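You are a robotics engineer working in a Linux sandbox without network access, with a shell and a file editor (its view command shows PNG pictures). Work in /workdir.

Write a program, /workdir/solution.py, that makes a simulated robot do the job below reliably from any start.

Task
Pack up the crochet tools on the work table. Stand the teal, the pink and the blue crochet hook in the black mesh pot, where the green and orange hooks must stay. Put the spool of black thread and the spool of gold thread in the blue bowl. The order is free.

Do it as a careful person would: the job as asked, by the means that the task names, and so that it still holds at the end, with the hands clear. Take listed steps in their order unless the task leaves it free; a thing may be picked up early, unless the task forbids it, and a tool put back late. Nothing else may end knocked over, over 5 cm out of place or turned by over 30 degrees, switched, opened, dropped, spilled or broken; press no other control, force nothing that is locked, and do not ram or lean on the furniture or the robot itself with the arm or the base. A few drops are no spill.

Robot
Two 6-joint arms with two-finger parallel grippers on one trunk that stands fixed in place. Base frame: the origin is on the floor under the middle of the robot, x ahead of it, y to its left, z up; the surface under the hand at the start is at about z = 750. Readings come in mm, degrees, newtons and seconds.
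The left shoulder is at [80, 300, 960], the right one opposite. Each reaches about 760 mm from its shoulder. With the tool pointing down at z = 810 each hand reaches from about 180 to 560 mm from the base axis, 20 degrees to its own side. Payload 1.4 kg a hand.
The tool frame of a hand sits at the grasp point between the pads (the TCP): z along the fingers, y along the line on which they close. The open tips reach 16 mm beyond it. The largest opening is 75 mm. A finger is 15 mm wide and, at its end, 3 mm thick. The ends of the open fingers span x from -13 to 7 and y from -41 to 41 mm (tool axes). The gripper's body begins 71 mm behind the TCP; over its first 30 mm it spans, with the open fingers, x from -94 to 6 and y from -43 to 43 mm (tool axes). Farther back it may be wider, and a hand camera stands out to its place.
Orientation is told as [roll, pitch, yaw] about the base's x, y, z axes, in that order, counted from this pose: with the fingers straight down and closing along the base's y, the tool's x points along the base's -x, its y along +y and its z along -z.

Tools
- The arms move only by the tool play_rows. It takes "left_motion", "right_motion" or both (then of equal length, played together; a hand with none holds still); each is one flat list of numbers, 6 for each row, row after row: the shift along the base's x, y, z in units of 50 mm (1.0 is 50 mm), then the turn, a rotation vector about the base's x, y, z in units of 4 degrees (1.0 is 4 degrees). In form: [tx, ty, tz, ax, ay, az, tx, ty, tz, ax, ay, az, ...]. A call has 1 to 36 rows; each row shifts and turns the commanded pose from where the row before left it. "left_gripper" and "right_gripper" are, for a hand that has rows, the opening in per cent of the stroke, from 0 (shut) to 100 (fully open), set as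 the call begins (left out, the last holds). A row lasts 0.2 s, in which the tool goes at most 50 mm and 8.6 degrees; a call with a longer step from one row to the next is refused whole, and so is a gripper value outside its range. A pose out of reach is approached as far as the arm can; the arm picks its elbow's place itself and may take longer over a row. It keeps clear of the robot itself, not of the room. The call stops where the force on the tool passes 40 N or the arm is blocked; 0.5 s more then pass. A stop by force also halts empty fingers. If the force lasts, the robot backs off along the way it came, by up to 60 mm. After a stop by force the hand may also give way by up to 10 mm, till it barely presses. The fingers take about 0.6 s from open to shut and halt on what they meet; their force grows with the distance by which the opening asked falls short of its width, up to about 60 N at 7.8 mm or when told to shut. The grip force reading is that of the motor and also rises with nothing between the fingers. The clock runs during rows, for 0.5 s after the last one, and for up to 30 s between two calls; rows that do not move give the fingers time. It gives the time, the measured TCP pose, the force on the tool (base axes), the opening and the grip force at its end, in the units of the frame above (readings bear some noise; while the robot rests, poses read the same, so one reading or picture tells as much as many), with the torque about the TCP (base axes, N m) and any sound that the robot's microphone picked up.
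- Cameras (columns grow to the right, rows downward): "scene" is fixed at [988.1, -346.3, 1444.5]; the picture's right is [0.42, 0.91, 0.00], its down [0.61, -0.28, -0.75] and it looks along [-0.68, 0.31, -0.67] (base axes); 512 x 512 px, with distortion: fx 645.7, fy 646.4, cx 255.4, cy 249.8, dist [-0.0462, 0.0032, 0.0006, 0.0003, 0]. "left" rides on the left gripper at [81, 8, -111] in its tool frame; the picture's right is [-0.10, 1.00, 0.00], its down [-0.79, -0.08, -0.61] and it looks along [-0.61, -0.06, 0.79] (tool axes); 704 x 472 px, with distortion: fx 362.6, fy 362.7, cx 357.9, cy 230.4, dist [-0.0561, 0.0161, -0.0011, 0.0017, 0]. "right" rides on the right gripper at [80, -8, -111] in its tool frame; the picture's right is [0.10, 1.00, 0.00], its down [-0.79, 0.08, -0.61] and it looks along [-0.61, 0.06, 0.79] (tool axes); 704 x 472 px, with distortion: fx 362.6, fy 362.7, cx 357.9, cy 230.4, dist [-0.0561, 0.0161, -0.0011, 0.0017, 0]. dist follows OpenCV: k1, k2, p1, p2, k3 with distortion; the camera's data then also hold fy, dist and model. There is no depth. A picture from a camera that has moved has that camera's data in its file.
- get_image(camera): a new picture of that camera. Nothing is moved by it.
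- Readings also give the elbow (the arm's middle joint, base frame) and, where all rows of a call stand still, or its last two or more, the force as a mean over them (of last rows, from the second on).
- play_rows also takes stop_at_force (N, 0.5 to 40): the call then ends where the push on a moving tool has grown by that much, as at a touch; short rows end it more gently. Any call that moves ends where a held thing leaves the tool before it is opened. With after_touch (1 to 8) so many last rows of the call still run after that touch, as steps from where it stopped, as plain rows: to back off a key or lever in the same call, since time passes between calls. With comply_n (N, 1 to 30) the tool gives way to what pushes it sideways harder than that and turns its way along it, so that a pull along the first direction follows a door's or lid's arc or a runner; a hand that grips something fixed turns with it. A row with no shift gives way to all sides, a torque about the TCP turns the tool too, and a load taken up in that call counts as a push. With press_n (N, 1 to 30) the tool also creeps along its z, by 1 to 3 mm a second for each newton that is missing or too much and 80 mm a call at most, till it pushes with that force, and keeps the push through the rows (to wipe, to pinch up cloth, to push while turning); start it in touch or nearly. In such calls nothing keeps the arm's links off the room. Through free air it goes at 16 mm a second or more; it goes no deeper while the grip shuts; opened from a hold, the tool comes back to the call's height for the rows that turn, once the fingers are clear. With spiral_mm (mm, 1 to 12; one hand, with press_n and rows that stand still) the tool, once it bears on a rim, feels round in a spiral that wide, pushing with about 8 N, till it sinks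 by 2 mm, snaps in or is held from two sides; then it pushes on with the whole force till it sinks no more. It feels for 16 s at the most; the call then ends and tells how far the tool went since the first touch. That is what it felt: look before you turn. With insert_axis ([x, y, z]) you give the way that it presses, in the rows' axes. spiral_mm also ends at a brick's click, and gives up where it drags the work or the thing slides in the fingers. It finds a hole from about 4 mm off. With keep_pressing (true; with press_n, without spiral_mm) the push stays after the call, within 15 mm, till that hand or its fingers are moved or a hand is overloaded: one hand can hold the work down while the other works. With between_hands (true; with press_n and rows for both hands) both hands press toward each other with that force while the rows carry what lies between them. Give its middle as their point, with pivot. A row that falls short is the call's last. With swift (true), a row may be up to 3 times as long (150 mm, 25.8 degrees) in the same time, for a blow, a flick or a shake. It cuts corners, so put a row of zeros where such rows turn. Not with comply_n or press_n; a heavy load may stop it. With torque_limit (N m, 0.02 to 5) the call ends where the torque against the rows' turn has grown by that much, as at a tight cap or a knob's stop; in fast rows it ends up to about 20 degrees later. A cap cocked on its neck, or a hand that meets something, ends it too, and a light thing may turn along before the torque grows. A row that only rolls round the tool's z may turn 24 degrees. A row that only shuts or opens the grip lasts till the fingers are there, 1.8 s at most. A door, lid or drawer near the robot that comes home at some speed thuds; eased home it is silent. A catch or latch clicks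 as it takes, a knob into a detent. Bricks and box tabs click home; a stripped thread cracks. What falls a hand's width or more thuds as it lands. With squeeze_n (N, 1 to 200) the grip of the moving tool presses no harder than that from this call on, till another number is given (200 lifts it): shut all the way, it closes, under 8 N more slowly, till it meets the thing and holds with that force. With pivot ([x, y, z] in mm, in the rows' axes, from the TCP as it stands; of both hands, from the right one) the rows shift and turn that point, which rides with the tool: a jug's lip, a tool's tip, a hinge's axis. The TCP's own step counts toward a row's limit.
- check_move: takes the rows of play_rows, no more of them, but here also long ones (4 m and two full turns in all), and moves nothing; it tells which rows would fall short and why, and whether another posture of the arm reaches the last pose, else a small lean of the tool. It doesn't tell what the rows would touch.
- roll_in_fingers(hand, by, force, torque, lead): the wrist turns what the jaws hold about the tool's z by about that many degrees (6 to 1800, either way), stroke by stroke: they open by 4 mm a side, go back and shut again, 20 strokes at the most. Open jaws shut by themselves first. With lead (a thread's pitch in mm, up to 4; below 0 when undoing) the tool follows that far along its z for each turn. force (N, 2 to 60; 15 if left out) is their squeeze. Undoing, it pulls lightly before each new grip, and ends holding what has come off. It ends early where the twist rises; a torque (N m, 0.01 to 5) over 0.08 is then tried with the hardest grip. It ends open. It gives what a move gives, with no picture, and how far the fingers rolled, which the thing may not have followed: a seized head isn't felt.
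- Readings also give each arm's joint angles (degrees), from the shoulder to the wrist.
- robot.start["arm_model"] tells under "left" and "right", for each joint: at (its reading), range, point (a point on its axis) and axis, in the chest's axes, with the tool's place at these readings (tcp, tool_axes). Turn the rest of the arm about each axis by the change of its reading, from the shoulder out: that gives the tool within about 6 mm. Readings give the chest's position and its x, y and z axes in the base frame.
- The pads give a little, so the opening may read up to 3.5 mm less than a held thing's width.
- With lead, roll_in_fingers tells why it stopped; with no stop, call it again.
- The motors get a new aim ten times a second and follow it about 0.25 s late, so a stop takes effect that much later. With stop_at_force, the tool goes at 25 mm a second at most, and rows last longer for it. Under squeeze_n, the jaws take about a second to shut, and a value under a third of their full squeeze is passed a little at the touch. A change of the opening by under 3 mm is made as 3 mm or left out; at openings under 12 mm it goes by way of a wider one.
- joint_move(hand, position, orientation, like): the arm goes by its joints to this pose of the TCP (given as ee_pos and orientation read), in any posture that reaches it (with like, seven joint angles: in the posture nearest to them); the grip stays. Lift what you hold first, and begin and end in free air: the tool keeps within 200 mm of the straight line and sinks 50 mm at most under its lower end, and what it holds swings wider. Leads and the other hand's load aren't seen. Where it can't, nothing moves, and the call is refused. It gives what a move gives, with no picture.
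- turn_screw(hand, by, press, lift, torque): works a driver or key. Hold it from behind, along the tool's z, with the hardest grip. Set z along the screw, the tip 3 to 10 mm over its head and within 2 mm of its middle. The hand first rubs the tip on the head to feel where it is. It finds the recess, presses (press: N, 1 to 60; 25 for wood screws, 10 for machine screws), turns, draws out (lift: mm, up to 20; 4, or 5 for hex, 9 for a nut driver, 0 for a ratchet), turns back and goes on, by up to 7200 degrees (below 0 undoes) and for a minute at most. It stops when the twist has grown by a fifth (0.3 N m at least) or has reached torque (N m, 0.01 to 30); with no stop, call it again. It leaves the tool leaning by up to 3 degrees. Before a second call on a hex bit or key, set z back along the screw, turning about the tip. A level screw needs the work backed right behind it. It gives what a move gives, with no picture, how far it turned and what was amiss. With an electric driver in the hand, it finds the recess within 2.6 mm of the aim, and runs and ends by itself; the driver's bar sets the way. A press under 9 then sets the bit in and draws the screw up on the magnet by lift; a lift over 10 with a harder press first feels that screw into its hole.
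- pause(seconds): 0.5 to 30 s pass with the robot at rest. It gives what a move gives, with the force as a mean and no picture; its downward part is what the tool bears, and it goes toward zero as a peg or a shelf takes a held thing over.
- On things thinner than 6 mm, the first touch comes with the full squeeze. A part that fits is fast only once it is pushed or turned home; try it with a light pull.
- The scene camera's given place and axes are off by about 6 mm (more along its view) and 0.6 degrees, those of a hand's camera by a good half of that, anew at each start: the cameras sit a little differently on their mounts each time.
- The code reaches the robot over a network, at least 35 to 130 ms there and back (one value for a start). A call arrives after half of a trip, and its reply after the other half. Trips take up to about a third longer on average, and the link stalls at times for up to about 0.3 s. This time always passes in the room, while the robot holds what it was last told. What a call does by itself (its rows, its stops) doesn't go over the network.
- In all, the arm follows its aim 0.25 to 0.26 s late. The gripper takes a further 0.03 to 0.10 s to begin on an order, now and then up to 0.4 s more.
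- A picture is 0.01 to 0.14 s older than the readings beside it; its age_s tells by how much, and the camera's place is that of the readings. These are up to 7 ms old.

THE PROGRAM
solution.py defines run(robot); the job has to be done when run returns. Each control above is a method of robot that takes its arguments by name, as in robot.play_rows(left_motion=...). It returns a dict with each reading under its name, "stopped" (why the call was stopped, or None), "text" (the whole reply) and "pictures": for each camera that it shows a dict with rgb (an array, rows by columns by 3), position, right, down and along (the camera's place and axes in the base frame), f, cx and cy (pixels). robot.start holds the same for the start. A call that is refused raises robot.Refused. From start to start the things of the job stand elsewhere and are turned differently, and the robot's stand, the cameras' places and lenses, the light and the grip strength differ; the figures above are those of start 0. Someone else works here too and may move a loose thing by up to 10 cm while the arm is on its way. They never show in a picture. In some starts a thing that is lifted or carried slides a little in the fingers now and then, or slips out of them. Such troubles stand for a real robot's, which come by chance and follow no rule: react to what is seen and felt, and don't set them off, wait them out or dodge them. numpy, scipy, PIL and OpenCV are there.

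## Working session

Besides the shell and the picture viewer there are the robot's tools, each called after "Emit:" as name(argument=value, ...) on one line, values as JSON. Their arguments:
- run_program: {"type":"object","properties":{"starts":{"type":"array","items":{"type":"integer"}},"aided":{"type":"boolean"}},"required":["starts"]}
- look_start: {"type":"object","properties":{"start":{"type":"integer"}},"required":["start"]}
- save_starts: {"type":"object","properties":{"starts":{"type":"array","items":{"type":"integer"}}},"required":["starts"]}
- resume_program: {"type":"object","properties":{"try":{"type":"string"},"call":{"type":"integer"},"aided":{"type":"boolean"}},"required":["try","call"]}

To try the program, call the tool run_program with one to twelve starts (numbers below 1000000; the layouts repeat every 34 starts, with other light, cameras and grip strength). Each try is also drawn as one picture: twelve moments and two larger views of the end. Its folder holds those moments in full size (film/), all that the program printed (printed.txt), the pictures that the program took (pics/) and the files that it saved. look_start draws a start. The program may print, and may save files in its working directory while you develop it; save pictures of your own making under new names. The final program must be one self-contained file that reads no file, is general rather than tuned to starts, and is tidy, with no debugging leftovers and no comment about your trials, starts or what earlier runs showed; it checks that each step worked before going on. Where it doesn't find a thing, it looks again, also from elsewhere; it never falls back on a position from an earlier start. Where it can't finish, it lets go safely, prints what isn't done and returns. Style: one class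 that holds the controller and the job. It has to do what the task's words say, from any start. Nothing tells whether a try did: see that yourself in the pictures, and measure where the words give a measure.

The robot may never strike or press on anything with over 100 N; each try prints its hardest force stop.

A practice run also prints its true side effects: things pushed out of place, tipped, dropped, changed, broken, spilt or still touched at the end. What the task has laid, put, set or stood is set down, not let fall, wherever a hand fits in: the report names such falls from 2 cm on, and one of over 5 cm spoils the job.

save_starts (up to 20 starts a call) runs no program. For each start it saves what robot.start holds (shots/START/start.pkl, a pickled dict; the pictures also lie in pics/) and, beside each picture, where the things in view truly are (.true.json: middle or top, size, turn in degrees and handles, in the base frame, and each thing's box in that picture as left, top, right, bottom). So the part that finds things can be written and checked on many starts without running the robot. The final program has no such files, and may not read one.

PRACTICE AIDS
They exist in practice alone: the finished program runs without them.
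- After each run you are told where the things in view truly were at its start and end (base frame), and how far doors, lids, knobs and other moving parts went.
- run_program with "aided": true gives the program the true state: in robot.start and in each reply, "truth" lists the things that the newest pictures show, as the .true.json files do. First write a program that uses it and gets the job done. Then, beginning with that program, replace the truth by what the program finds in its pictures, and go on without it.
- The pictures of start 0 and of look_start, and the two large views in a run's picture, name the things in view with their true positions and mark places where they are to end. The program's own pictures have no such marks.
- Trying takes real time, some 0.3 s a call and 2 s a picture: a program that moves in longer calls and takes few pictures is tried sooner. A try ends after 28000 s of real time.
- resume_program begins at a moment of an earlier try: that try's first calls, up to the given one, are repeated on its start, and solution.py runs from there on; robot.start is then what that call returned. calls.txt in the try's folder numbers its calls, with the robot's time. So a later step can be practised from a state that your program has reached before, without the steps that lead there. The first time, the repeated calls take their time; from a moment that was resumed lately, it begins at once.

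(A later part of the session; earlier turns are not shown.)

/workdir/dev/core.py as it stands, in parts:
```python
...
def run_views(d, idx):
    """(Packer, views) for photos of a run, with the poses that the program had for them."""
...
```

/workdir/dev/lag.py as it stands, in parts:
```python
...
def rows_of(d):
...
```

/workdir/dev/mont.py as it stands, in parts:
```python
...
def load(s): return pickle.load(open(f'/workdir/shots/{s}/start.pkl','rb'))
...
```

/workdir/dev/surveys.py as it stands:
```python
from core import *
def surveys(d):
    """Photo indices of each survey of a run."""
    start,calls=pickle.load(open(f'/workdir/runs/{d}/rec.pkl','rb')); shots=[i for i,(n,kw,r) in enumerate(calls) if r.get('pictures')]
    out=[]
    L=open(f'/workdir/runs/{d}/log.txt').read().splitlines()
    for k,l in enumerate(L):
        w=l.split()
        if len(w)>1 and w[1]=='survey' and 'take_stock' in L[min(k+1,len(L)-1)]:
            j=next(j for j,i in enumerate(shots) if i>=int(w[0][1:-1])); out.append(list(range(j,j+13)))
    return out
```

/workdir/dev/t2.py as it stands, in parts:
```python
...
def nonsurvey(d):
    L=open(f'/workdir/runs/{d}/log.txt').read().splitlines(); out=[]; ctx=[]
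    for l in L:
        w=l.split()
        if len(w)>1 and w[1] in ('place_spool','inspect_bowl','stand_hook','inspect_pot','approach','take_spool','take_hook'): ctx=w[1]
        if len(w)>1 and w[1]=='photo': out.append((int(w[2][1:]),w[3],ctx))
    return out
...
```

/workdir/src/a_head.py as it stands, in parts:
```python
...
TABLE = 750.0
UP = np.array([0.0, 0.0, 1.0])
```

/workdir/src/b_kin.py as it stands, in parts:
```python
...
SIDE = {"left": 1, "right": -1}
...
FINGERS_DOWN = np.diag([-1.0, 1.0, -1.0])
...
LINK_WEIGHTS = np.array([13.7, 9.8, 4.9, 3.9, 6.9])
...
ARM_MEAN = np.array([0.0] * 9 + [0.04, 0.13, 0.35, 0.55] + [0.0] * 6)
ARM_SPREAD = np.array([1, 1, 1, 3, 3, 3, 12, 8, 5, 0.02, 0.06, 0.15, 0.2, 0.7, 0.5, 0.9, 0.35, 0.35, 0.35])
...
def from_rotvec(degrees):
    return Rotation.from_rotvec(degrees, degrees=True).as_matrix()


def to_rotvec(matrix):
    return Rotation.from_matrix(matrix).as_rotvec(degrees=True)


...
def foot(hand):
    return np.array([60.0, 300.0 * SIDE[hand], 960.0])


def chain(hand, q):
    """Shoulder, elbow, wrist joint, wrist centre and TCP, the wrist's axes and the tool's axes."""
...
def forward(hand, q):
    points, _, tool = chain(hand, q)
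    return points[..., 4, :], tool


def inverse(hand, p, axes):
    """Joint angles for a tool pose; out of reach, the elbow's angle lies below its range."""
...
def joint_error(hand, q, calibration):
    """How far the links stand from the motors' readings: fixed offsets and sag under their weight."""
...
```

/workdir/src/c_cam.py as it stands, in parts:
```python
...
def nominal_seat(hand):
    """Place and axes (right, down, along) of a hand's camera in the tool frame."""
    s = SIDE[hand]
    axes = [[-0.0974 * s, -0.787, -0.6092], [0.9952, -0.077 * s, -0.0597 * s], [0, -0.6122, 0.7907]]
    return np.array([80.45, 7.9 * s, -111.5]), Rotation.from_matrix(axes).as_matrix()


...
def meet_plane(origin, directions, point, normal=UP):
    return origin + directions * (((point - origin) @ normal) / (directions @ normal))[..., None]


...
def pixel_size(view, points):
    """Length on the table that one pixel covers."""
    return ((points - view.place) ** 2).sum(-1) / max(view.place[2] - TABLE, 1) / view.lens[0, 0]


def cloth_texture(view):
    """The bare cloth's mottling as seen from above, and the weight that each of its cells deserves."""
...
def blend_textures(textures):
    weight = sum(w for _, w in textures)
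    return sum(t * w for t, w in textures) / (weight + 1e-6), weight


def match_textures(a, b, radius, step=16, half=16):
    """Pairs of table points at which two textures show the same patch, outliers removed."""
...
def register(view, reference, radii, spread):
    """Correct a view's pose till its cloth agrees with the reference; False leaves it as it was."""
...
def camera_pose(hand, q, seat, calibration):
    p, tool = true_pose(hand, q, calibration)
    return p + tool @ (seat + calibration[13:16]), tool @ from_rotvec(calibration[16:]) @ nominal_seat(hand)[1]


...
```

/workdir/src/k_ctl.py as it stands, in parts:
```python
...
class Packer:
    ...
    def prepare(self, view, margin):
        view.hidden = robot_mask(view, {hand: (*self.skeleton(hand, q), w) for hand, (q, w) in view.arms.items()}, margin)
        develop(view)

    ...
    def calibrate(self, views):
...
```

```bash
cd /workdir/dev && cat > t5.py <<'EOF'
from surveys import *
from t2 import nonsurvey
import time
def first_survey(d):
    f=f'/workdir/cache/fs_{d}.pkl'
    if not os.path.exists(f):
        start,calls=pickle.load(open(f'/workdir/runs/{d}/rec.pkl','rb')); P=pickle.load(open(f'/workdir/runs/{d}/poses.pkl','rb'))[0]
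        m,views=run_views(d,list(range(13))); m.calibration={h:ARM_MEAN.copy() for h in SIDE}
        for v,p in zip(views,P): v.place,v.axes=p[1:3]; m.prepare(v,14)
        m.calibrate(views)
        pickle.dump(([(v.place,v.axes) for v in views],m.calibration,m.seat),open(f,'wb'))
    poses,cal,seat=pickle.load(open(f,'rb')); m,views=run_views(d,list(range(13))); m.calibration,m.seat=cal,seat
    for v,p in zip(views,poses): v.place,v.axes=p; m.prepare(v,4)
    return m,views
if __name__=='__main__':
  for d in sys.argv[1:]:
    m,views=first_survey(d); ref=blend_textures([cloth_texture(v) for v in views]); print(d)
    for h in SIDE: print(' ',h,np.round(m.calibration[h],2).tolist())
    S=surveys(d); idx=list(range(1,13))+[x[0] for x in nonsurvey(d) if x[1]!='scene'][:22]
    _,V=run_views(d,idx)
    for v in V:
        v.place,v.axes=camera_pose(v.name,v.q,m.seat[v.name],m.calibration[v.name]); p,a=v.place,v.axes; t=time.time()
        ok=register(v,ref,(10,5),(4,1.5)); hit=meet_plane(p,a[:,2]*0.9-0.3*a[:,1],TABLE*UP); moved=v.place+v.axes@a.T@(hit-p)-hit
        print('  ',v.index,v.name,'q',v.q.round(0),ok and f'dp {v.place-p} drot {to_rotvec(v.axes@a.T).round(2).tolist()} at table {moved}',f'{time.time()-t:.1f}s')
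EOF
python t5.py 011_start16 011_start3
```

```text
011_start16
  left [0.31, -0.26, -0.39, 0.11, 3.73, 2.06, -4.54, -4.69, 1.74, 0.04, 0.1, 0.32, 0.68, 0.28, 0.31, -0.8, -0.18, 0.04, -0.35]
  right [-0.16, 1.5, -3.64, 4.88, -0.63, 2.79, 6.77, -4.38, -1.52, 0.11, 0.1, 1.01, 0.66, 0.75, -0.1, -2.33, 0.26, -0.5, 0.13]
   1 left q [  9.  20.  84.  69.  92. -66.] dp [0.4 0.5 0.4] drot [-0.21, 0.09, 0.13] at table [ 0.  -0.5  0.6] 0.3s
   2 left q [ 13.  27.  76.  45.  87. -74.] dp [-0.5  0.5  0.3] drot [-0.13, -0.02, 0.04] at table [-0.3 -0.1  0.8] 0.2s
   3 left q [ 19.  49.  33.  67.  82. -14.] dp [-0.1  0.8  0.1] drot [-0.02, -0.04, -0.11] at table [-0.2  0.2  0.4] 0.2s
   4 left q [22. 35. 56. 80. 89. -4.] dp [ 0.3 -0.4  0. ] drot [-0.02, 0.12, 0.12] at table [-0.3 -0.2 -0.3] 0.3s
   5 left q [27. 31. 72. 67. 78. 38.] dp [ 0.8  1.1 -1.1] drot [0.27, -0.07, 0.08] at table [ 1.2  2.8 -1.1] 0.3s
   6 left q [20. 30. 70. 64. 95. 90.] dp [-0.5 -0.8  0.1] drot [-0.19, -0.09, -0.33] at table [ 0.7 -2.7 -0. ] 0.3s
   7 right q [  9.  20.  84.  70.  92. -66.] dp [-1.9  1.2 -1.5] drot [0.02, 0.24, -0.18] at table [-2.9  1.2 -1.6] 0.3s
   8 right q [ 13.  27.  76.  45.  87. -74.] dp [ 0.8 -0.  -0.1] drot [0.12, -0.32, -0.02] at table [2.5 0.5 1.1] 0.2s
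   9 right q [ 19.  50.  31.  68.  82. -14.] dp [-2.1 -1.8 -2.8] drot [-0.5, 1.2, 0.08] at table [-8.5 -4.  -9.5] 0.2s
   10 right q [22. 35. 54. 81. 89. -3.] dp [2.7 0.6 4.4] drot [0.57, -1.43, -0.01] at table [11.1  3.9  8.7] 0.3s
   11 right q [27. 32. 72. 67. 78. 38.] dp [ 0.4 -1.8 -0.9] drot [-0.23, 0.09, -0.04] at table [ 0.  -3.1 -1.3] 0.3s
   12 right q [20. 30. 69. 64. 95. 90.] dp [0.1 1.4 0.2] drot [0.18, -0.06, 0.32] at table [1.1 3.  0. ] 0.3s
   13 left q [ 20.  57.  58.  29.  65. -30.] dp [-0.   2.3  1.1] drot [0.12, 0.1, -0.13] at table [-0.6  2.3  0.6] 0.2s
   14 left q [48. 56. 51. 32. 86. -3.] dp [-0.5  2.7 -1.8] drot [0.45, -0.03, -0.25] at table [-1.3  3.2 -3.3] 0.2s
   29 left q [48. 57. 50. 33. 86. -2.] dp [-0.8  2.2 -3. ] drot [0.36, -0.09, -0.16] at table [-1.1  2.8 -4. ] 0.2s
   31 left q [36. 30. 78. 43. 72. 80.] dp [-2.2  0.2 -3. ] drot [0.39, -0.16, -0.44] at table [-2.   0.9 -3.2] 0.3s
   46 left q [ 15.  27. 109.  13.  86.  -3.] dp [0.4 1.1 0.2] drot [-0.22, -0.03, -0.09] at table [0.4 0.3 0.5] 0.2s
   47 left q [49. 59. 41. 50. 94. 12.] dp [-1.3  1.5 -2.4] drot [0.44, -0.19, -0.04] at table [-0.8  2.9 -2.7] 0.2s
   49 left q [36. 30. 78. 44. 72. 80.] dp [-2.1  0.3 -2.2] drot [0.29, -0.13, -0.4] at table [-2.   0.6 -2.3] 0.3s
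   51 right q [ 34.  46.  72.  39.  66. -55.] dp [ 2.7 -3.8  4.1] drot [-0.27, -0.26, 0.01] at table [ 3.3 -4.5  3.3] 0.2s
   52 left q [44. 52. 32. 53. 79. 38.] dp [-3.5 -0.8 -2.5] drot [0.69, -0.3, -0.07] at table [-2.3  2.4 -4.1] 0.2s
   53 left q [ 55.  44.  46.  45. 104.  57.] dp [-2.5  0.  -4. ] drot [0.6, -0.15, -0.37] at table [-2.9 -0.6 -4.5] 0.2s
   54 left q [ 55.  44.  46.  45. 104.  57.] dp [-3.6  0.7 -5.6] drot [0.57, -0.35, -0.4] at table [-3.1 -0.5 -3.9] 0.2s
   55 right q [-3. 33. 75. 52. 90. 84.] dp [1.3 2.1 2.8] drot [0.58, -0.22, -0.1] at table [2.2 4.8 2.1] 0.3s
   56 left q [ 31.  50.  55.  30.  46. -74.] dp [-1.1  0.4 -0.2] drot [0.49, 0.15, -0.61] at table [-8.   2.8 -5.1] 0.2s
   58 right q [ 38.  25. 105.  29.  73. -51.] dp [-0.  -6.4 -1. ] drot [-0.47, -0.06, 0.02] at table [ 0.1 -7.7 -2.2] 0.2s
   59 right q [ 40.  27. 103.  29.  74. -48.] dp [ 0.5 -6.9 -1.2] drot [-0.48, -0.12, -0.03] at table [ 0.9 -8.3 -2.4] 0.2s
   86 right q [ 35.  42.  79.  36.  67. -54.] dp [ 2.1 -4.3  2.5] drot [-0.23, -0.25, -0.02] at table [ 2.8 -4.9  1.9] 0.2s
   87 left q [44. 53. 31. 53. 79. 38.] dp [-3.1 -0.1 -3.2] drot [0.68, -0.28, -0.04] at table [-1.9  3.2 -5. ] 0.2s
   88 left q [44. 53. 32. 53. 79. 38.] dp [-3.1 -0.5 -2.5] drot [0.55, -0.33, -0.03] at table [-1.5  2.1 -3.3] 0.2s
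   89 left q [44. 53. 32. 53. 79. 38.] dp [-3.4 -0.4 -2.8] drot [0.63, -0.27, -0.11] at table [-2.5  2.2 -4.4] 0.2s
   90 right q [-9. 43. 47. 75. 75. 62.] dp [2.9 2.8 4.6] drot [0.66, -0.12, -0.11] at table [3.5 6.6 4.5] 0.3s
   91 left q [ 51.  49.  55.  36.  98. -38.] dp [-3.9  0.8 -4.9] drot [0.29, -0.22, 0.02] at table [-2.9  2.1 -5.5] 0.2s
   119 right q [ 45.  39.  83.  36.  75. -44.] dp [ 2.2 -6.3  1.7] drot [-0.52, -0.29, -0.08] at table [ 3.2 -7.7  0.4] 0.2s
011_start3
  left [-0.8, -1.13, 0.53, -5.28, -1.46, 0.92, -12.83, -5.4, 1.33, 0.03, 0.17, 0.41, 0.61, -0.25, 0.29, -0.94, -0.21, -0.16, -0.33]
  right [0.03, -0.5, -0.49, -0.55, 1.1, -2.26, 2.05, 2.47, -0.57, 0.04, 0.11, 0.33, 0.61, 0.26, -0.38, -0.64, -0.04, -0.09, 0.36]
   1 left q [  9.  20.  84.  70.  92. -66.] dp [ 0.2  0.4 -0.2] drot [-0.13, 0.14, 0.17] at table [-0.3 -0.1 -0.1] 0.3s
   2 left q [ 14.  27.  76.  46.  87. -73.] dp [-1.8  0.1 -0.9] drot [0.03, -0.19, 0.08] at table [-0.4  0.6 -0.3] 0.2s
   3 left q [ 19.  50.  30.  68.  83. -14.] dp [-2.9  2.9 -3.4] drot [-0.24, -0.5, -0.19] at table [-1.2  0.4  0.9] 0.2s
   4 left q [22. 35. 57. 80. 89. -3.] dp [ 0.4 -0.4  0.9] drot [-0.17, -0.37, 0.07] at table [ 2.6 -1.2  2.4] 0.3s
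   5 left q [27. 31. 72. 66. 78. 38.] dp [ 0.1  0.7 -1.1] drot [0.16, 0.04, 0.08] at table [-0.   1.8 -1.5] 0.3s
   6 left q [21. 30. 70. 64. 95. 91.] dp [-0.8 -0.4 -0.3] drot [-0.13, -0.02, -0.36] at table [-0.  -2.2 -0.4] 0.3s
   7 right q [  9.  20.  84.  70.  92. -66.] dp [-0.1  0.2  0.3] drot [0.05, 0.03, -0.11] at table [-0.   0.3  0.4] 0.3s
   8 right q [ 13.  28.  75.  46.  87. -74.] dp [0.2 0.  0.9] drot [0.01, 0.06, 0.02] at table [-0.2  0.2  0.7] 0.2s
   9 right q [ 19.  50.  33.  67.  82. -14.] dp [-0.8 -0.7  0.2] drot [0.01, -0.03, -0.0] at table [-0.6 -0.7  0.4] 0.2s
   10 right q [22. 35. 55. 81. 89. -3.] dp [ 0.1  0.2 -0.5] drot [-0.02, 0.06, -0.04] at table [-0.2 -0.  -0.7] 0.3s
   11 right q [27. 31. 72. 67. 78. 38.] dp [ 0.9 -0.7 -0.2] drot [-0.17, 0.03, -0.04] at table [ 0.8 -1.7 -0.5] 0.3s
   12 right q [20. 30. 69. 64. 95. 90.] dp [-0.3  1.3  0. ] drot [-0.01, -0.05, 0.17] at table [0.4 1.7 0.2] 0.3s
   13 right q [28. 64. 54.  9. 93.  5.] dp [-0.   1.5 -1. ] drot [0.12, -0.46, -0.22] at table [1.1 0.7 1.2] 0.2s
   14 right q [ 22.  18. 126. -18.  89.   2.] dp [-2.9  0.9 -0.6] drot [0.22, -0.15, 0.01] at table [-2.6  1.4  0.9] 0.2s
   16 right q [23. 21. 91. 48. 92. 10.] dp [-0.8  0.4  0.6] drot [0.02, -0.1, -0.13] at table [-0.2  0.   0.9] 0.3s
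   18 right q [32. 68. 46. 13. 89.  2.] dp [-1.9 -0.4  0.6] drot [0.05, -0.23, 0.46] at table [-2.7  1.5  1.6] 0.2s
   19 right q [ 20.  10. 133. -13.  88.   2.] dp [ 1.9  0.3 -4.4] drot [0.54, -0.54, 0.78] at table [1.1 6.  0.1] 0.2s
   21 right q [23. 21. 91. 49. 92. 10.] dp [-1.   0.2 -0. ] drot [0.07, -0.17, -0.06] at table [-0.2  0.3  0.6] 0.3s
   23 right q [ 35.  55.  56.  56.  70. -50.] dp [-1.4 -0.8  0.2] drot [-0.21, -0.3, 0.05] at table [-0.7 -1.4 -0.4] 0.2s
   24 left q [ 55.  43.  46.  49. 108.  56.] dp [-3.6  1.6 -6.8] drot [0.25, -0.22, -0.56] at table [-4.4 -3.1 -5.3] 0.2s
   38 left q [ 55.  44.  45.  50. 109.  57.] dp [-3.7 -0.1 -5.9] drot [0.41, -0.16, -0.47] at table [-4.4 -2.9 -5.7] 0.2s
   52 left q [ 54.  44.  44.  50. 108.  56.] dp [-3.3  2.5 -5.3] drot [0.32, -0.1, -0.58] at table [-4.9 -2.  -5.4] 0.2s
   79 right q [ 35.  54.  58.  55.  71. -49.] dp [-1.4 -0.7  0.1] drot [-0.22, -0.3, -0.05] at table [-0.5 -1.3 -0.5] 0.2s
   80 left q [ 56.  45.  43.  50. 109.  57.] dp [-4.1  1.2 -7.3] drot [0.31, -0.28, -0.53] at table [-4.6 -2.9 -5.4] 0.2s
   94 left q [ 55.  46.  41.  52. 109.  57.] dp [-5.1  2.2 -7.9] drot [0.31, -0.29, -0.62] at table [-5.7 -2.9 -5.9] 0.2s
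   108 left q [ 56.  45.  42.  51. 109.  57.] dp [-3.8  4.1 -6.5] drot [0.2, -0.24, -0.73] at table [-5.2 -2.8 -4.6] 0.2s
   122 right q [ 35.  32.  96.  38.  71. -50.] dp [-0.6 -1.7 -0. ] drot [-0.18, -0.18, 0.11] at table [-0.3 -2.2 -0.5] 0.2s
   123 left q [ 55.  44.  45.  49. 108.  57.] dp [-3.1  2.2 -5.4] drot [0.29, -0.07, -0.65] at table [-5.1 -3.3 -5.7] 0.2s
   137 left q [ 55.  44.  44.  50. 109.  57.] dp [-3.8 -0.4 -6. ] drot [0.39, -0.17, -0.43] at table [-4.4 -3.  -5.5] 0.2s
   151 left q [ 55.  44.  44.  50. 108.  57.] dp [-3.6  0.3 -5.7] drot [0.38, -0.19, -0.42] at table [-4.1 -2.3 -5. ] 0.2s
   152 left q [ 55.  44.  44.  50. 108.  57.] dp [-3.5 -0.3 -5.6] drot [0.43, -0.16, -0.39] at table [-4.  -2.3 -5.3] 0.2s
   166 right q [ 36.  32.  97.  38.  70. -48.] dp [-0.8 -2.1  0.3] drot [-0.23, -0.2, -0.0] at table [-0.2 -2.7 -0.3] 0.2s
   167 left q [ 55.  45.  43.  51. 108.  57.] dp [-3.   3.  -5.9] drot [0.29, -0.1, -0.65] at table [-4.8 -2.4 -5.8] 0.2s
   181 left q [ 55.  44.  43.  51. 109.  57.] dp [-3.8  2.6 -6.3] drot [0.32, -0.21, -0.58] at table [-4.7 -1.9 -5.1] 0.2s
```

```bash
cd /workdir/dev && cat > t6.py <<'EOF'
from t5 import *
from lag import rows_of
for d in sys.argv[1:]:
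    m,views=first_survey(d); ref=blend_textures([cloth_texture(v) for v in views])
    start,calls=pickle.load(open(f'/workdir/runs/{d}/rec.pkl','rb')); shots=[i for i,(n,kw,r) in enumerate(calls) if r.get('pictures')]
    S=surveys(d); idx=sum([s[1:] for s in S[:4]],[]); ns=[x[0] for x in nonsurvey(d) if x[1]!='scene'][:40]
    # last direction of each joint from the commanded rows
    dirs={}; state={h:np.zeros(6) for h in SIDE}
    for c in rows_of('/workdir/runs/'+d):
        for dq in np.diff(c.Q,axis=0): state[c.hand]=np.clip(state[c.hand]+dq,-1,1)
        dirs[c.i]={h:state[h].copy() for h in SIDE}
    out=[]
    for i in idx+ns:
        v=run_views(d,[i])[1][0]; r=calls[shots[i]][2]
        v.place,v.axes=camera_pose(v.name,v.q,m.seat[v.name],m.calibration[v.name])
        if not register(v,ref,(12,5),(6,2)): continue
        pairs=match_textures(cloth_texture(v),ref,4,step=14)
        if len(pairs)<10: continue
        last=max(k for k in dirs if k<shots[i]); rr=calls[last][2]
        out.append(Record(i=i,hand=v.name,q=v.q,ray=(pairs[:,0]-v.place)@v.axes,hit=pairs[:,1],size=pixel_size(v,pairs[:,0]),dir=dirs[last][v.name],
                          F=np.array(r.get(v.name+'_wrist_force',rr[v.name+'_wrist_force'])),M=np.array(r.get(v.name+'_torque',rr[v.name+'_torque'])),first=i<13,survey=i in idx,place=v.place,axes=v.axes))
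    pickle.dump((out,m.seat,m.calibration),open(f'/workdir/cache/reg_{d}.pkl','wb')); print(d,len(out),len(idx+ns))
EOF
(python t6.py 011_start16 011_start3 011_start1 & python t6.py 011_start7 011_start31 008_start0; wait)
```

```text
011_start7 75 77
011_start31 67 70
008_start0 28 28
011_start16 81 81
011_start3 76 78
011_start1 62 63
```

```bash
cd /workdir/dev && cat > t7.py <<'EOF'
from core import *
def torques(hand,q):
    """Gravity torque of each joint (sign: the way in which it pulls), joint axes and points."""
    points,wa,tool=chain(hand,q); s=SIDE[hand]
    masses=np.concatenate([(points[...,:3,:]+points[...,1:4,:])/2,points[...,3:4,:],(points[...,4,:]+tool@[-40.0,0,-95])[...,None,:]],-2)
    axes=np.stack([np.broadcast_to(-s*UP,wa[...,1].shape),wa[...,1],wa[...,1],wa[...,1],-s*wa[...,0],-s*tool[...,2]],-2)
    g=np.zeros(q.shape)
    for j in range(4):
        mo=(LINK_WEIGHTS[j:,None]*(masses[...,j:,:]-points[...,j:j+1,:])).sum(-2)/1000; a=axes[...,j+1,:]
        g[...,j+1]=mo[...,0]*a[...,1]-mo[...,1]*a[...,0]
    mo=tool@[0.01,0,0]*6.9; a=axes[...,5,:]; g[...,5]=mo[...,0]*a[...,1]-mo[...,1]*a[...,0]
    P=np.stack([np.broadcast_to(foot(hand),points[...,0,:].shape),points[...,0,:],points[...,1,:],points[...,2,:],points[...,3,:],points[...,3,:]],-2)
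    return g,axes,P,points[...,4,:]
def dataset(d,hand):
    out,seat,cal=pickle.load(open(f'/workdir/cache/reg_{d}.pkl','rb')); V=[v for v in out if v.hand==hand]
    q=np.array([v.q for v in V]); g,ax,P,tcp=torques(hand,q); F=np.array([v.F for v in V]); M=np.array([v.M for v in V])
    ext=(ax*(M[:,None]+np.cross((tcp[:,None]-P)/1000,F[:,None]))).sum(-1)
    return V,q,g,ext,np.array([v.dir for v in V]),seat[hand],cal[hand]
def fit(d,hand,terms,train=None,show=False):
    V,q,g,ext,dr,seat,cal=dataset(d,hand)
    k=np.concatenate([[i]*len(v.ray[::3]) for i,v in enumerate(V)]); ray=np.vstack([v.ray[::3] for v in V]); hit=np.vstack([v.hit[::3] for v in V]); sz=np.concatenate([0.6+0.6*v.size[::3] for v in V])
    cnt=np.bincount(k)[k]
    feats=[]
    for t in terms:
        if t=='dir': feats+=[(j,dr[:,j],0,0.4) for j in range(6)]
        if t=='ext': feats+=[(j,ext[:,j],0,1.0) for j in range(6)]
        if t=='g6': feats+=[(5,g[:,5],0,10)]
        if t.startswith('tanh'): feats+=[(j,np.tanh((g[:,j]+ext[:,j])/float(t[4:])),0,0.8) for j in range(6)]
        if t.startswith('gt'): feats+=[(j,np.tanh(g[:,j]/float(t[2:])),0,0.8) for j in range(1,6)]
        if t=='gain': feats+=[(j,(q[:,j]-q[:,j].mean())/50,0,0.4) for j in range(6)]
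        if t=='sin': feats+=[(j,f(np.radians(q[:,j])),0,0.8) for j in range(6) for f in (np.sin,np.cos)]
    def poses(x):
        e=joint_error(hand,q,x[:19])
        for (j,f,_,_),c in zip(feats,x[21:]): e[:,j]+=c*f
        p,tool=forward(hand,q+e); T=from_rotvec([x[19],x[20],0]); p=(p-foot(hand))@T.T+foot(hand)+x[6:9]; tool=T@tool
        return p+tool@(seat+x[13:16]),tool@from_rotvec(x[16:19])@nominal_seat(hand)[1]
    mean=np.concatenate([ARM_MEAN,[0,0],[f[2] for f in feats]]); sp=np.concatenate([ARM_SPREAD,[0.5 if 'tilt' in terms else 1e-3]*2,[f[3] for f in feats]])
    def err(x):
        p,a=poses(x); return (meet_plane(p[k],np.einsum('nij,nj->ni',a[k],ray),TABLE*UP)-hit)[:,:2]
    use=np.ones(len(k),bool) if train is None else np.array([train(v) for v in V])[k]
    def res(x): return np.concatenate([(err(x)/sz[:,None]*np.sqrt(6/cnt)[:,None])[use].ravel(),(x-mean)/sp])
    x=least_squares(res,mean,method='lm').x; e=np.linalg.norm(err(x),axis=1); per=np.array([np.median(e[k==i]) for i in range(len(V))])
    if show: print('     ',np.round(x[:21],2).tolist(),'|',np.round(x[21:],2).tolist())
    return per,V
if __name__=='__main__':
  for terms in [(),('tilt',),('dir',),('ext',),('gt0.1',),('tanh0.1',),('tanh0.3',),('gain',),('sin',),('tilt','dir'),('tilt','ext','tanh0.1','g6')]:
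    o=''
    for d in ['011_start16','011_start3','011_start1','011_start7','011_start31']:
        for h in SIDE:
            per,V=fit(d,h,terms); o+=f' {np.sqrt((per**2).mean()):.1f}'
    print(terms,o,flush=True)
EOF
python t7.py
```

```text
()  2.2 6.1 2.4 1.3 1.8 1.7 2.0 1.3 2.2 1.5
('tilt',)  1.7 6.1 2.0 1.3 1.5 1.3 1.4 1.2 1.7 1.2
('dir',)  1.9 5.7 2.3 1.0 1.3 1.3 1.9 0.9 1.9 1.0
('ext',)  2.1 4.8 2.2 1.3 1.6 1.6 1.9 1.2 1.9 1.4
('gt0.1',)  2.1 5.9 2.1 1.1 1.6 1.6 1.8 1.1 2.1 1.4
('tanh0.1',)  2.1 5.9 2.2 1.3 1.7 1.6 2.0 1.2 2.0 1.4
('tanh0.3',)  2.1 5.9 2.2 1.3 1.7 1.7 1.9 1.2 2.0 1.4
('gain',)  2.1 6.0 2.3 1.0 1.6 1.5 1.9 1.0 1.9 1.3
('sin',)  2.0 5.1 2.2 1.0 1.5 1.5 1.8 1.0 1.7 1.3
('tilt', 'dir')  0.9 5.7 1.9 0.9 0.9 0.7 1.3 0.8 1.4 0.7
('tilt', 'ext', 'tanh0.1', 'g6')  1.4 4.4 1.9 1.2 1.3 1.0 1.3 1.1 1.4 1.1
```

```bash
cd /workdir/dev && cat > t8.py <<'EOF'
from t7 import *
for d,h in [('011_start16','right'),('011_start3','left')]:
    per,V=fit(d,h,('tilt','dir'),show=True); _,q,g,ext,dr,seat,cal=dataset(d,h)
    for i,v in enumerate(V):
        if i>26: break
        tool=v.axes@nominal_seat(h)[1].T; e=inverse(h,v.place-tool@seat,tool)-v.q
        print(v.i,f'{per[i]:.1f}',len(v.ray),'q',v.q.round(1),'pitch err %.2f'%e[1:4].sum(),'e',e.round(1),'g4 %.2f ext4 %.2f'%(g[i,3],ext[i,3]),'dir',dr[i].round(0))
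for d in ['011_start1','011_start7','011_start31']:
    for h in SIDE: fit(d,h,('tilt','dir'),show=True)
EOF
python t8.py
```

```text
      [0.31, 0.96, -1.44, 6.77, -0.72, 3.1, 14.27, -5.52, -12.48, 0.09, -0.35, 0.75, 0.59, 0.67, -0.11, -1.9, 0.35, -0.4, 0.15, 0.26, -0.74] | [-0.17, 0.17, 0.04, -0.2, -0.13, 0.05]
7 1.2 195 q [  8.8  20.2  84.3  69.8  92.  -66.3] pitch err 4.11 e [-0.9  3.4 -4.5  5.2 -1.1  2.3] g4 0.13 ext4 1.24 dir [ 1.  1. -1. -1.  1. -1.]
8 2.1 72 q [ 13.4  27.1  76.2  45.2  87.1 -73.5] pitch err 4.52 e [-1.1  3.5 -4.5  5.6 -1.5  2.1] g4 0.76 ext4 1.36 dir [ 1.  1. -1. -1. -1. -1.]
9 23.4 153 q [ 19.3  50.1  31.2  67.7  82.3 -13.7] pitch err 6.25 e [-1.1  4.4 -5.2  7.  -0.8  2.1] g4 0.73 ext4 3.27 dir [ 1.  1. -1.  1. -1.  1.]
10 20.1 286 q [21.7 35.  54.4 80.8 89.2 -3.3] pitch err 2.58 e [-1.1  3.9 -7.4  6.  -0.5  2. ] g4 0.22 ext4 -1.77 dir [ 1. -1.  1.  1.  1.  1.]
11 1.2 205 q [26.8 31.6 71.8 66.8 78.1 37.7] pitch err 4.82 e [-1.3  3.3 -4.5  5.9  0.   1.8] g4 0.23 ext4 -1.33 dir [ 1. -1.  1. -1. -1.  1.]
12 2.5 192 q [20.3 30.2 69.3 64.3 94.7 90.2] pitch err 4.93 e [-0.7  4.2 -5.9  6.7 -0.5  2.1] g4 0.41 ext4 0.84 dir [-1. -1. -1. -1.  1.  1.]
23 1.9 192 q [  7.1  10.8  95.3  65.1  92.4 -71. ] pitch err 4.14 e [-0.9  3.2 -3.7  4.6 -1.2  2.3] g4 0.22 ext4 0.91 dir [ 1.  1. -1. -1.  1. -1.]
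24 1.1 88 q [ 12.5  16.9  89.   39.   87.2 -77.3] pitch err 4.53 e [-1.1  3.1 -3.5  5.  -1.6  2.1] g4 0.84 ext4 1.10 dir [ 1.  1. -1. -1. -1. -1.]
25 4.3 134 q [ 19.   34.2  56.7  54.7  82.6 -17. ] pitch err 4.46 e [-1.   3.6 -5.1  6.  -0.8  2.2] g4 0.81 ext4 1.97 dir [ 1.  1. -1.  1. -1.  1.]
26 4.9 261 q [21.7 23.6 71.2 73.  90.1 -6.3] pitch err 4.24 e [-1.2  3.2 -4.   4.9 -0.5  2. ] g4 0.29 ext4 -1.00 dir [ 1. -1.  1.  1.  1.  1.]
27 2.7 228 q [26.9 20.4 86.  60.  78.9 34.9] pitch err 4.78 e [-1.4  2.9 -3.4  5.2 -0.1  1.7] g4 0.32 ext4 -1.16 dir [ 1. -1.  1. -1. -1.  1.]
28 2.0 174 q [19.9 19.7 83.3 57.5 95.5 87. ] pitch err 4.85 e [-0.7  3.4 -4.   5.5 -0.5  2. ] g4 0.49 ext4 -0.12 dir [-1. -1. -1. -1.  1.  1.]
40 2.0 155 q [ 14.   16.1  94.   61.2  93.2 -64. ] pitch err 4.09 e [-1.2  3.  -3.6  4.7 -1.1  2. ] g4 0.21 ext4 1.03 dir [ 1.  1. -1. -1.  1. -1.]
41 1.0 77 q [ 18.1  23.   86.   35.6  90.1 -72.8] pitch err 4.52 e [-1.3  3.1 -3.8  5.2 -1.6  2. ] g4 0.85 ext4 0.86 dir [ 1.  1. -1. -1. -1. -1.]
42 5.2 128 q [ 23.4  42.7  48.   54.1  84.7 -13. ] pitch err 4.58 e [-1.   4.1 -6.3  6.8 -0.7  2.1] g4 0.82 ext4 2.10 dir [ 1.  1. -1.  1. -1.  1.]
43 4.6 233 q [26.3 31.1 65.5 71.2 90.8 -1.7] pitch err 4.24 e [-1.2  3.1 -4.   5.1 -0.5  1.9] g4 0.28 ext4 -1.42 dir [ 1. -1.  1.  1.  1.  1.]
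44 2.0 195 q [31.5 28.9 79.4 57.4 79.5 39.5] pitch err 4.91 e [-1.5  2.9 -3.7  5.7 -0.1  1.6] g4 0.34 ext4 -0.98 dir [ 1. -1.  1. -1. -1.  1.]
45 1.6 158 q [25.  27.3 77.9 55.6 96.7 91.8] pitch err 4.91 e [-0.8  3.5 -4.5  5.9 -0.5  2. ] g4 0.48 ext4 -0.15 dir [-1. -1. -1. -1.  1.  1.]
67 1.3 182 q [  9.7  16.7  89.9  64.5  92.6 -68.2] pitch err 4.08 e [-1.   3.1 -3.8  4.8 -1.2  2.2] g4 0.22 ext4 1.15 dir [ 1.  1. -1. -1.  1. -1.]
68 1.9 79 q [ 14.4  23.4  81.9  39.2  88.2 -75.8] pitch err 4.53 e [-1.1  3.2 -4.   5.3 -1.6  2.1] g4 0.85 ext4 1.23 dir [ 1.  1. -1. -1. -1. -1.]
69 6.3 132 q [ 20.3  44.3  41.4  59.2  83.2 -15.8] pitch err 4.55 e [-1.   4.6 -7.3  7.2 -0.9  2.1] g4 0.82 ext4 2.08 dir [ 1.  1. -1.  1. -1.  1.]
70 3.6 262 q [22.8 31.7 61.2 75.  90.2 -5.4] pitch err 4.23 e [-1.2  3.4 -4.5  5.3 -0.5  2. ] g4 0.28 ext4 -1.36 dir [ 1. -1.  1.  1.  1.  1.]
71 1.8 205 q [27.8 27.9 77.4 60.9 78.8 35.8] pitch err 4.85 e [-1.4  3.1 -3.8  5.6 -0.   1.7] g4 0.32 ext4 -1.38 dir [ 1. -1.  1. -1. -1.  1.]
72 1.7 159 q [21.3 27.  74.7 58.5 95.7 88.3] pitch err 4.87 e [-0.7  3.6 -4.7  5.9 -0.5  2.2] g4 0.50 ext4 -0.95 dir [-1. -1. -1. -1.  1.  1.]
51 3.2 89 q [ 34.5  45.5  72.   39.   66.3 -54.7] pitch err 5.30 e [-1.8  3.  -4.5  6.8 -0.9  1.3] g4 0.56 ext4 1.51 dir [ 1.  1. -1. -1. -1. -1.]
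55 0.8 193 q [-3.  32.9 75.2 52.3 89.9 84.2] pitch err 5.00 e [-0.3  4.4 -6.6  7.2 -0.7  3. ] g4 0.49 ext4 -0.92 dir [ 1. -1. -1. -1.  1.  1.]
58 2.4 96 q [ 38.3  25.4 105.3  29.3  73.2 -50.8] pitch err 5.09 e [-2.2  2.2 -2.6  5.5 -0.9  0.8] g4 0.48 ext4 -0.03 dir [ 1.  1.  1. -1. -1. -1.]
      [-0.53, 0.65, -0.51, -4.89, -1.97, 1.51, -16.32, 0.3, 0.88, 0.05, 0.12, 0.2, 0.48, -1.05, 0.02, -0.23, -0.16, -0.14, -0.07, 0.14, -1.18] | [-0.16, 0.04, -0.0, -0.01, -0.12, -0.06]
1 0.5 203 q [  8.8  20.3  84.2  70.2  92.  -66. ] pitch err -4.85 e [ 0.2 -3.4  4.1 -5.5 -1.5  2.4] g4 0.13 ext4 0.87 dir [ 1.  1. -1. -1.  1. -1.]
2 0.8 119 q [ 13.6  27.5  75.5  45.9  87.2 -73.4] pitch err -4.82 e [ 0.3 -4.1  5.9 -6.6 -0.8  2.2] g4 0.75 ext4 0.61 dir [ 1.  1. -1. -1. -1. -1.]
3 4.4 89 q [ 19.4  50.5  30.3  68.3  82.6 -13.6] pitch err -5.12 e [ -0.1  -8.8  15.8 -12.2  -1.    1.7] g4 0.73 ext4 -1.16 dir [ 1.  1. -1.  1. -1.  1.]
4 7.0 228 q [21.7 35.  57.1 80.2 89.5 -3.3] pitch err -5.28 e [ 0.4 -3.8  5.1 -6.6 -1.   2.5] g4 0.17 ext4 1.52 dir [ 1. -1.  1.  1.  1.  1.]
5 0.4 233 q [26.9 31.  72.4 66.5 78.3 37.6] pitch err -4.79 e [ 0.4 -3.4  5.  -6.4 -0.7  2.5] g4 0.24 ext4 -1.17 dir [ 1. -1.  1. -1. -1.  1.]
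6 0.4 195 q [20.6 30.3 70.  63.9 95.2 90.6] pitch err -4.32 e [ 0.5 -3.6  5.1 -5.8 -1.1  2.2] g4 0.40 ext4 -0.43 dir [-1. -1. -1. -1.  1.  1.]
26 0.9 197 q [  5.7  18.4  85.9  76.1  92.8 -71.1] pitch err -4.94 e [ 0.2 -3.4  3.9 -5.4 -1.6  2.4] g4 -0.02 ext4 0.77 dir [ 1.  1. -1. -1.  1. -1.]
27 0.4 133 q [ 11.3  24.4  79.1  50.9  87.2 -77. ] pitch err -4.69 e [ 0.1 -3.7  4.7 -5.7 -1.   2.1] g4 0.63 ext4 0.25 dir [ 1.  1. -1. -1. -1. -1.]
28 2.8 141 q [ 17.7  43.6  43.2  69.   82.7 -16.8] pitch err -4.67 e [ 0.  -5.8 10.  -8.8 -0.9  1.9] g4 0.58 ext4 0.87 dir [ 1.  1. -1.  1. -1.  1.]
29 1.2 273 q [19.8 31.1 61.  84.8 90.6 -6.9] pitch err -4.73 e [ 0.3 -3.6  5.2 -6.4 -1.3  2.5] g4 0.05 ext4 -1.41 dir [ 1. -1.  1.  1.  1.  1.]
30 1.2 270 q [25.2 27.4 77.2 72.  79.3 34.3] pitch err -4.75 e [ 0.4 -3.   4.2 -5.9 -1.   2.4] g4 0.07 ext4 -1.16 dir [ 1. -1.  1. -1. -1.  1.]
31 0.7 202 q [18.4 26.6 74.4 68.6 95.6 86.7] pitch err -4.48 e [ 0.5 -3.5  4.7 -5.7 -1.3  2.3] g4 0.26 ext4 -0.19 dir [-1. -1. -1. -1.  1.  1.]
40 0.6 155 q [ 12.4  23.2  85.   72.3  93.7 -64.1] pitch err -4.74 e [ 0.3 -3.2  3.8 -5.4 -1.5  2.5] g4 -0.02 ext4 0.81 dir [ 1.  1. -1. -1.  1. -1.]
41 0.7 118 q [ 16.6  30.6  76.   48.   90.  -72.8] pitch err -4.64 e [ 0.2 -3.8  5.4 -6.3 -1.1  2.1] g4 0.63 ext4 1.04 dir [ 1.  1. -1. -1. -1. -1.]
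42 2.1 130 q [ 22.1  53.   30.7  70.2  84.8 -12.8] pitch err -4.76 e [  0.   -8.6  15.9 -12.   -1.    1.9] g4 0.62 ext4 -1.07 dir [ 1.  1. -1.  1. -1.  1.]
43 5.3 231 q [25.  38.4 57.2 82.7 91.3 -2. ] pitch err -4.33 e [ 0.4 -3.8  6.3 -6.9 -1.2  2.6] g4 0.01 ext4 0.64 dir [ 1. -1.  1.  1.  1.  1.]
44 0.8 241 q [29.7 35.6 70.7 69.4 80.  38.9] pitch err -4.64 e [ 0.4 -3.1  4.8 -6.3 -0.8  2.6] g4 0.09 ext4 -1.19 dir [ 1. -1.  1. -1. -1.  1.]
45 0.6 185 q [23.4 34.2 68.7 67.2 97.  91.4] pitch err -4.32 e [ 0.5 -3.6  5.4 -6.1 -1.2  2.4] g4 0.26 ext4 -0.63 dir [-1. -1. -1. -1.  1.  1.]
54 1.0 195 q [  8.3  24.6  79.6  76.   93.3 -68.2] pitch err -4.85 e [ 0.2 -3.4  4.2 -5.7 -1.5  2.5] g4 -0.02 ext4 0.78 dir [ 1.  1. -1. -1.  1. -1.]
55 0.6 124 q [ 13.4  31.4  71.   52.2  88.2 -75.3] pitch err -4.67 e [ 0.1 -3.9  5.6 -6.4 -1.1  2.1] g4 0.62 ext4 1.01 dir [ 1.  1. -1. -1. -1. -1.]
58 0.7 264 q [26.2 35.2 67.9 73.5 79.3 35.2] pitch err -4.63 e [ 0.3 -3.2  4.9 -6.3 -0.9  2.5] g4 0.06 ext4 -0.71 dir [ 1. -1.  1. -1. -1.  1.]
59 0.5 199 q [19.8 34.2 65.2 70.1 96.1 88.1] pitch err -4.36 e [ 0.4 -3.8  5.6 -6.2 -1.2  2.3] g4 0.27 ext4 -0.76 dir [-1. -1. -1. -1.  1.  1.]
24 1.1 46 q [ 54.7  43.1  46.   48.7 108.3  56.5] pitch err -3.93 e [ 0.8 -4.1  7.9 -7.8 -0.6  1.7] g4 0.97 ext4 1.31 dir [ 1.  1. -1. -1.  1.  1.]
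38 0.9 49 q [ 54.8  43.9  44.8  49.8 108.5  56.8] pitch err -3.75 e [ 1.  -3.6  7.  -7.2 -0.2  1.9] g4 0.95 ext4 1.71 dir [ 1.  1. -1. -1.  1.  1.]
52 1.1 45 q [ 54.4  44.1  43.9  50.  107.8  56.3] pitch err -3.75 e [ 1.1 -3.8  7.4 -7.4 -0.1  1.9] g4 0.96 ext4 1.80 dir [ 1.  1. -1. -1.  1.  1.]
80 1.2 43 q [ 55.7  44.6  43.3  50.4 109.2  57.4] pitch err -3.64 e [ 1.2 -3.1  6.4 -6.9  0.1  2.1] g4 0.95 ext4 0.79 dir [ 1.  1. -1. -1.  1.  1.]
94 1.9 43 q [ 55.4  45.5  41.   51.5 109.   57.3] pitch err -3.86 e [ 1.2 -4.6  9.4 -8.7  0.   1.9] g4 0.96 ext4 0.25 dir [ 1.  1. -1. -1.  1.  1.]
      [-0.06, 0.02, -0.32, 0.27, 0.88, -0.7, 2.1, 0.28, -2.61, 0.05, 0.1, 0.32, 0.63, -0.42, -0.01, -1.01, -0.22, -0.35, 0.0, -0.02, -0.76] | [-0.16, -0.05, -0.02, -0.0, -0.06, -0.04]
      [0.46, 0.46, 0.15, 0.55, -0.14, 0.69, 8.75, 2.12, -4.06, 0.05, 0.1, 0.27, 0.64, -0.13, -0.08, -0.97, 0.15, -0.45, 0.11, 0.11, -1.43] | [-0.17, -0.03, -0.02, 0.05, -0.09, -0.05]
      [0.43, 0.89, -0.68, -0.92, 1.07, -0.66, -0.3, -7.36, -0.8, 0.01, 0.13, 0.18, 0.92, -0.35, 0.2, -1.75, 0.05, 0.13, -0.22, 0.1, -1.11] | [-0.08, -0.02, -0.02, 0.0, -0.05, -0.02]
      [-0.24, -0.26, 0.8, -1.56, -0.98, -2.09, 0.84, -5.88, 0.98, 0.04, 0.06, 0.33, 0.63, 0.3, -0.18, -0.61, -0.15, -0.22, 0.15, 0.11, -0.75] | [-0.12, -0.04, -0.03, 0.04, -0.1, -0.05]
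      [-0.03, 0.8, 0.17, 1.44, 1.32, -1.56, 8.26, -2.56, -3.35, 0.03, -0.02, 0.28, 0.96, -0.24, 0.13, -2.16, -0.2, 0.08, -0.13, 0.04, -1.32] | [-0.11, -0.03, -0.02, -0.01, -0.04, -0.0]
      [0.38, 0.26, -0.01, -0.42, 0.03, 1.2, 4.83, -0.5, -0.45, 0.04, 0.09, 0.28, 0.72, 0.0, -0.34, -1.21, -0.32, -0.12, 0.38, -0.04, -0.96] | [-0.15, -0.02, 0.0, 0.01, -0.08, -0.04]
```

```bash
cd /workdir/dev && cat > t9.py <<'EOF'
from core import *
for d in ['011_start16','011_start3','011_start1']:
    start,calls=pickle.load(open(f'/workdir/runs/{d}/rec.pkl','rb')); k=-1; out=[]
    for i,(n,kw,r) in enumerate(calls):
        if n=='get_image':
            k+=1; h=kw['camera']
            if k==1: print(list(r), list(r['pictures'][h]))
            if h=='scene': continue
            j=max(j for j in range(i) if calls[j][0]!='get_image'); rr=calls[j][2]; p=r['pictures'][h]
            P=np.array(rr[h+'_ee_pos']); A=Rotation.from_euler('xyz',rr[h+'_orientation'],degrees=True).as_matrix()@FINGERS_DOWN
            ax=np.column_stack([p[x] for x in ('right','down','along')])
            out.append((k,h,(np.array(p['position'])-P)@A,Rotation.from_matrix(A.T@ax).as_matrix(),rr[h+'_joint angles'][3],len(calls[j][1].get(h+'_motion',[]))//6,p.get('age_s')))
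    for h in SIDE:
        O=[o for o in out if o[1]==h]; mp=np.median([o[2] for o in O],0); ma=Rotation.from_matrix(np.median([o[3] for o in O],0)).as_matrix()
        print(d,h,' '.join(f'#{o[0]}:{np.linalg.norm(o[2]-mp):.1f}mm/{np.linalg.norm(to_rotvec(o[3]@ma.T)):.2f}d(q3 {o[4]:.0f},n{o[5]})' for o in O if np.linalg.norm(o[2]-mp)>0.8 or np.linalg.norm(to_rotvec(o[3]@ma.T))>0.25)[:900])
EOF
python t9.py
```

```text
['stopped', 'taken', 'pictures'] ['position', 'right', 'down', 'along', 'f', 'cx', 'cy', 'fy', 'dist', 'model', 'age_s']
011_start16 left #35:0.8mm/0.06d(q3 80,n9) #39:1.1mm/0.05d(q3 73,n13) #49:0.8mm/0.10d(q3 78,n4) #56:0.8mm/0.06d(q3 55,n20) #79:0.9mm/0.05d(q3 79,n13) #99:0.9mm/0.08d(q3 73,n13) #175:0.9mm/0.12d(q3 50,n0) #186:0.9mm/0.04d(q3 73,n13)
011_start16 right #9:1.2mm/0.41d(q3 31,n12) #12:1.0mm/0.04d(q3 69,n13) #28:1.2mm/0.07d(q3 83,n13) #45:1.3mm/0.06d(q3 78,n13) #55:1.5mm/0.03d(q3 75,n4) #68:0.9mm/0.09d(q3 82,n9) #72:1.1mm/0.05d(q3 75,n13) #85:1.0mm/0.04d(q3 84,n13) #90:1.4mm/0.07d(q3 47,n4) #101:0.9mm/0.09d(q3 86,n9) #105:1.4mm/0.03d(q3 78,n13) #114:0.9mm/0.10d(q3 81,n9) #118:1.2mm/0.08d(q3 75,n13) #128:0.8mm/0.02d(q3 89,n9) #132:1.0mm/0.02d(q3 83,n13) #142:1.0mm/0.06d(q3 85,n9) #145:0.8mm/0.06d(q3 79,n10) #146:1.1mm/0.06d(q3 78,n13) #155:0.9mm/0.07d(q3 82,n9) #158:0.8mm/0.07d(q3 77,n10) #159:1.5mm/0.05d(q3 75,n13) #172:1.5mm/0.03d(q3 83,n13) #177:1.2mm/0.03d(q3 75,n4) #191:0.9mm/0.08d(q3 79,n10) #192:1.1mm/0.06d(q3 78,n13) #193:1.6mm/0.08d(q3 31,n3) #202:0.8mm/0.06d(q3 82,n9) #206:1.2mm/0.04d(q3 75,n13) #207:1.1mm/0.10d(q3 106,n13) #209:1.4mm/0.09d(q3 76,n12)
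['stopped', 'taken', 'pictures'] ['position', 'right', 'down', 'along', 'f', 'cx', 'cy', 'fy', 'dist', 'model', 'age_s']
011_start3 left #4:2.1mm/0.71d(q3 57,n8) #43:0.2mm/0.28d(q3 57,n8) #56:2.0mm/1.10d(q3 21,n13) #85:1.0mm/0.50d(q3 56,n8) #99:0.9mm/0.19d(q3 52,n8) #112:0.8mm/0.06d(q3 43,n12) #127:1.5mm/0.39d(q3 31,n12) #128:0.9mm/0.34d(q3 57,n8) #141:1.9mm/0.89d(q3 22,n13) #142:0.9mm/0.18d(q3 52,n8) #185:6.5mm/0.86d(q3 18,n13) #214:0.8mm/0.31d(q3 30,n12) #228:4.3mm/0.59d(q3 18,n13) #229:1.0mm/0.19d(q3 52,n8) #258:2.4mm/0.96d(q3 57,n8)
011_start3 right #12:1.0mm/0.20d(q3 69,n13) #16:0.9mm/0.08d(q3 91,n4) #18:0.8mm/0.06d(q3 46,n3) #36:0.9mm/0.13d(q3 83,n10) #37:1.1mm/0.19d(q3 80,n13) #50:0.9mm/0.13d(q3 76,n10) #51:1.0mm/0.16d(q3 74,n13) #65:1.0mm/0.18d(q3 71,n14) #77:0.8mm/0.12d(q3 83,n10) #78:1.1mm/0.17d(q3 80,n13) #79:1.0mm/0.11d(q3 58,n16) #106:0.9mm/0.08d(q3 74,n10) #120:0.9mm/0.05d(q3 83,n10) #121:1.0mm/0.14d(q3 80,n13) #135:0.9mm/0.11d(q3 76,n10) #136:1.1mm/0.15d(q3 74,n13) #146:0.8mm/0.10d(q3 76,n9) #149:0.9mm/0.06d(q3 74,n10) #150:0.9mm/0.19d(q3 71,n14) #164:0.9mm/0.10d(q3 83,n10) #165:0.9mm/0.17d(q3 80,n13) #176:0.9mm/0.07d(q3 82,n9) #179:1.0mm/0.08d(q3 76,n10) #180:0.9mm/0.21d(q3 74,n13) #194:1.5mm/0.14d(q3 71,n13) #207:1.0mm/0.10d(q3 82,n10) #208:1.0mm/0.13d(q3 80,n13) #219:0.9mm/0.10d(q3 82,n9) #222:1.0mm/0.12d(q3 76,n10) #223:1.1mm/0.12d(q3 74,n13) #237:1.0mm/0.15d(q3 72,n14) #251:1.1mm/0.16d(q3 80,n13) #265:0.9mm/0.12d(q3 
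['stopped', 'taken', 'pictures'] ['position', 'right', 'down', 'along', 'f', 'cx', 'cy', 'fy', 'dist', 'model', 'age_s']
011_start1 left #21:0.8mm/0.09d(q3 88,n4)
011_start1 right #8:0.8mm/0.03d(q3 76,n9) #12:0.9mm/0.07d(q3 70,n13) #24:0.9mm/0.11d(q3 78,n14) #27:1.1mm/0.11d(q3 40,n4) #30:0.9mm/0.04d(q3 61,n3) #33:0.9mm/0.04d(q3 41,n4) #49:0.8mm/0.07d(q3 81,n13) #54:1.0mm/0.04d(q3 40,n4) #65:1.1mm/0.11d(q3 82,n9) #68:0.9mm/0.05d(q3 77,n10) #69:1.0mm/0.09d(q3 76,n13) #72:0.8mm/0.07d(q3 51,n19)
```

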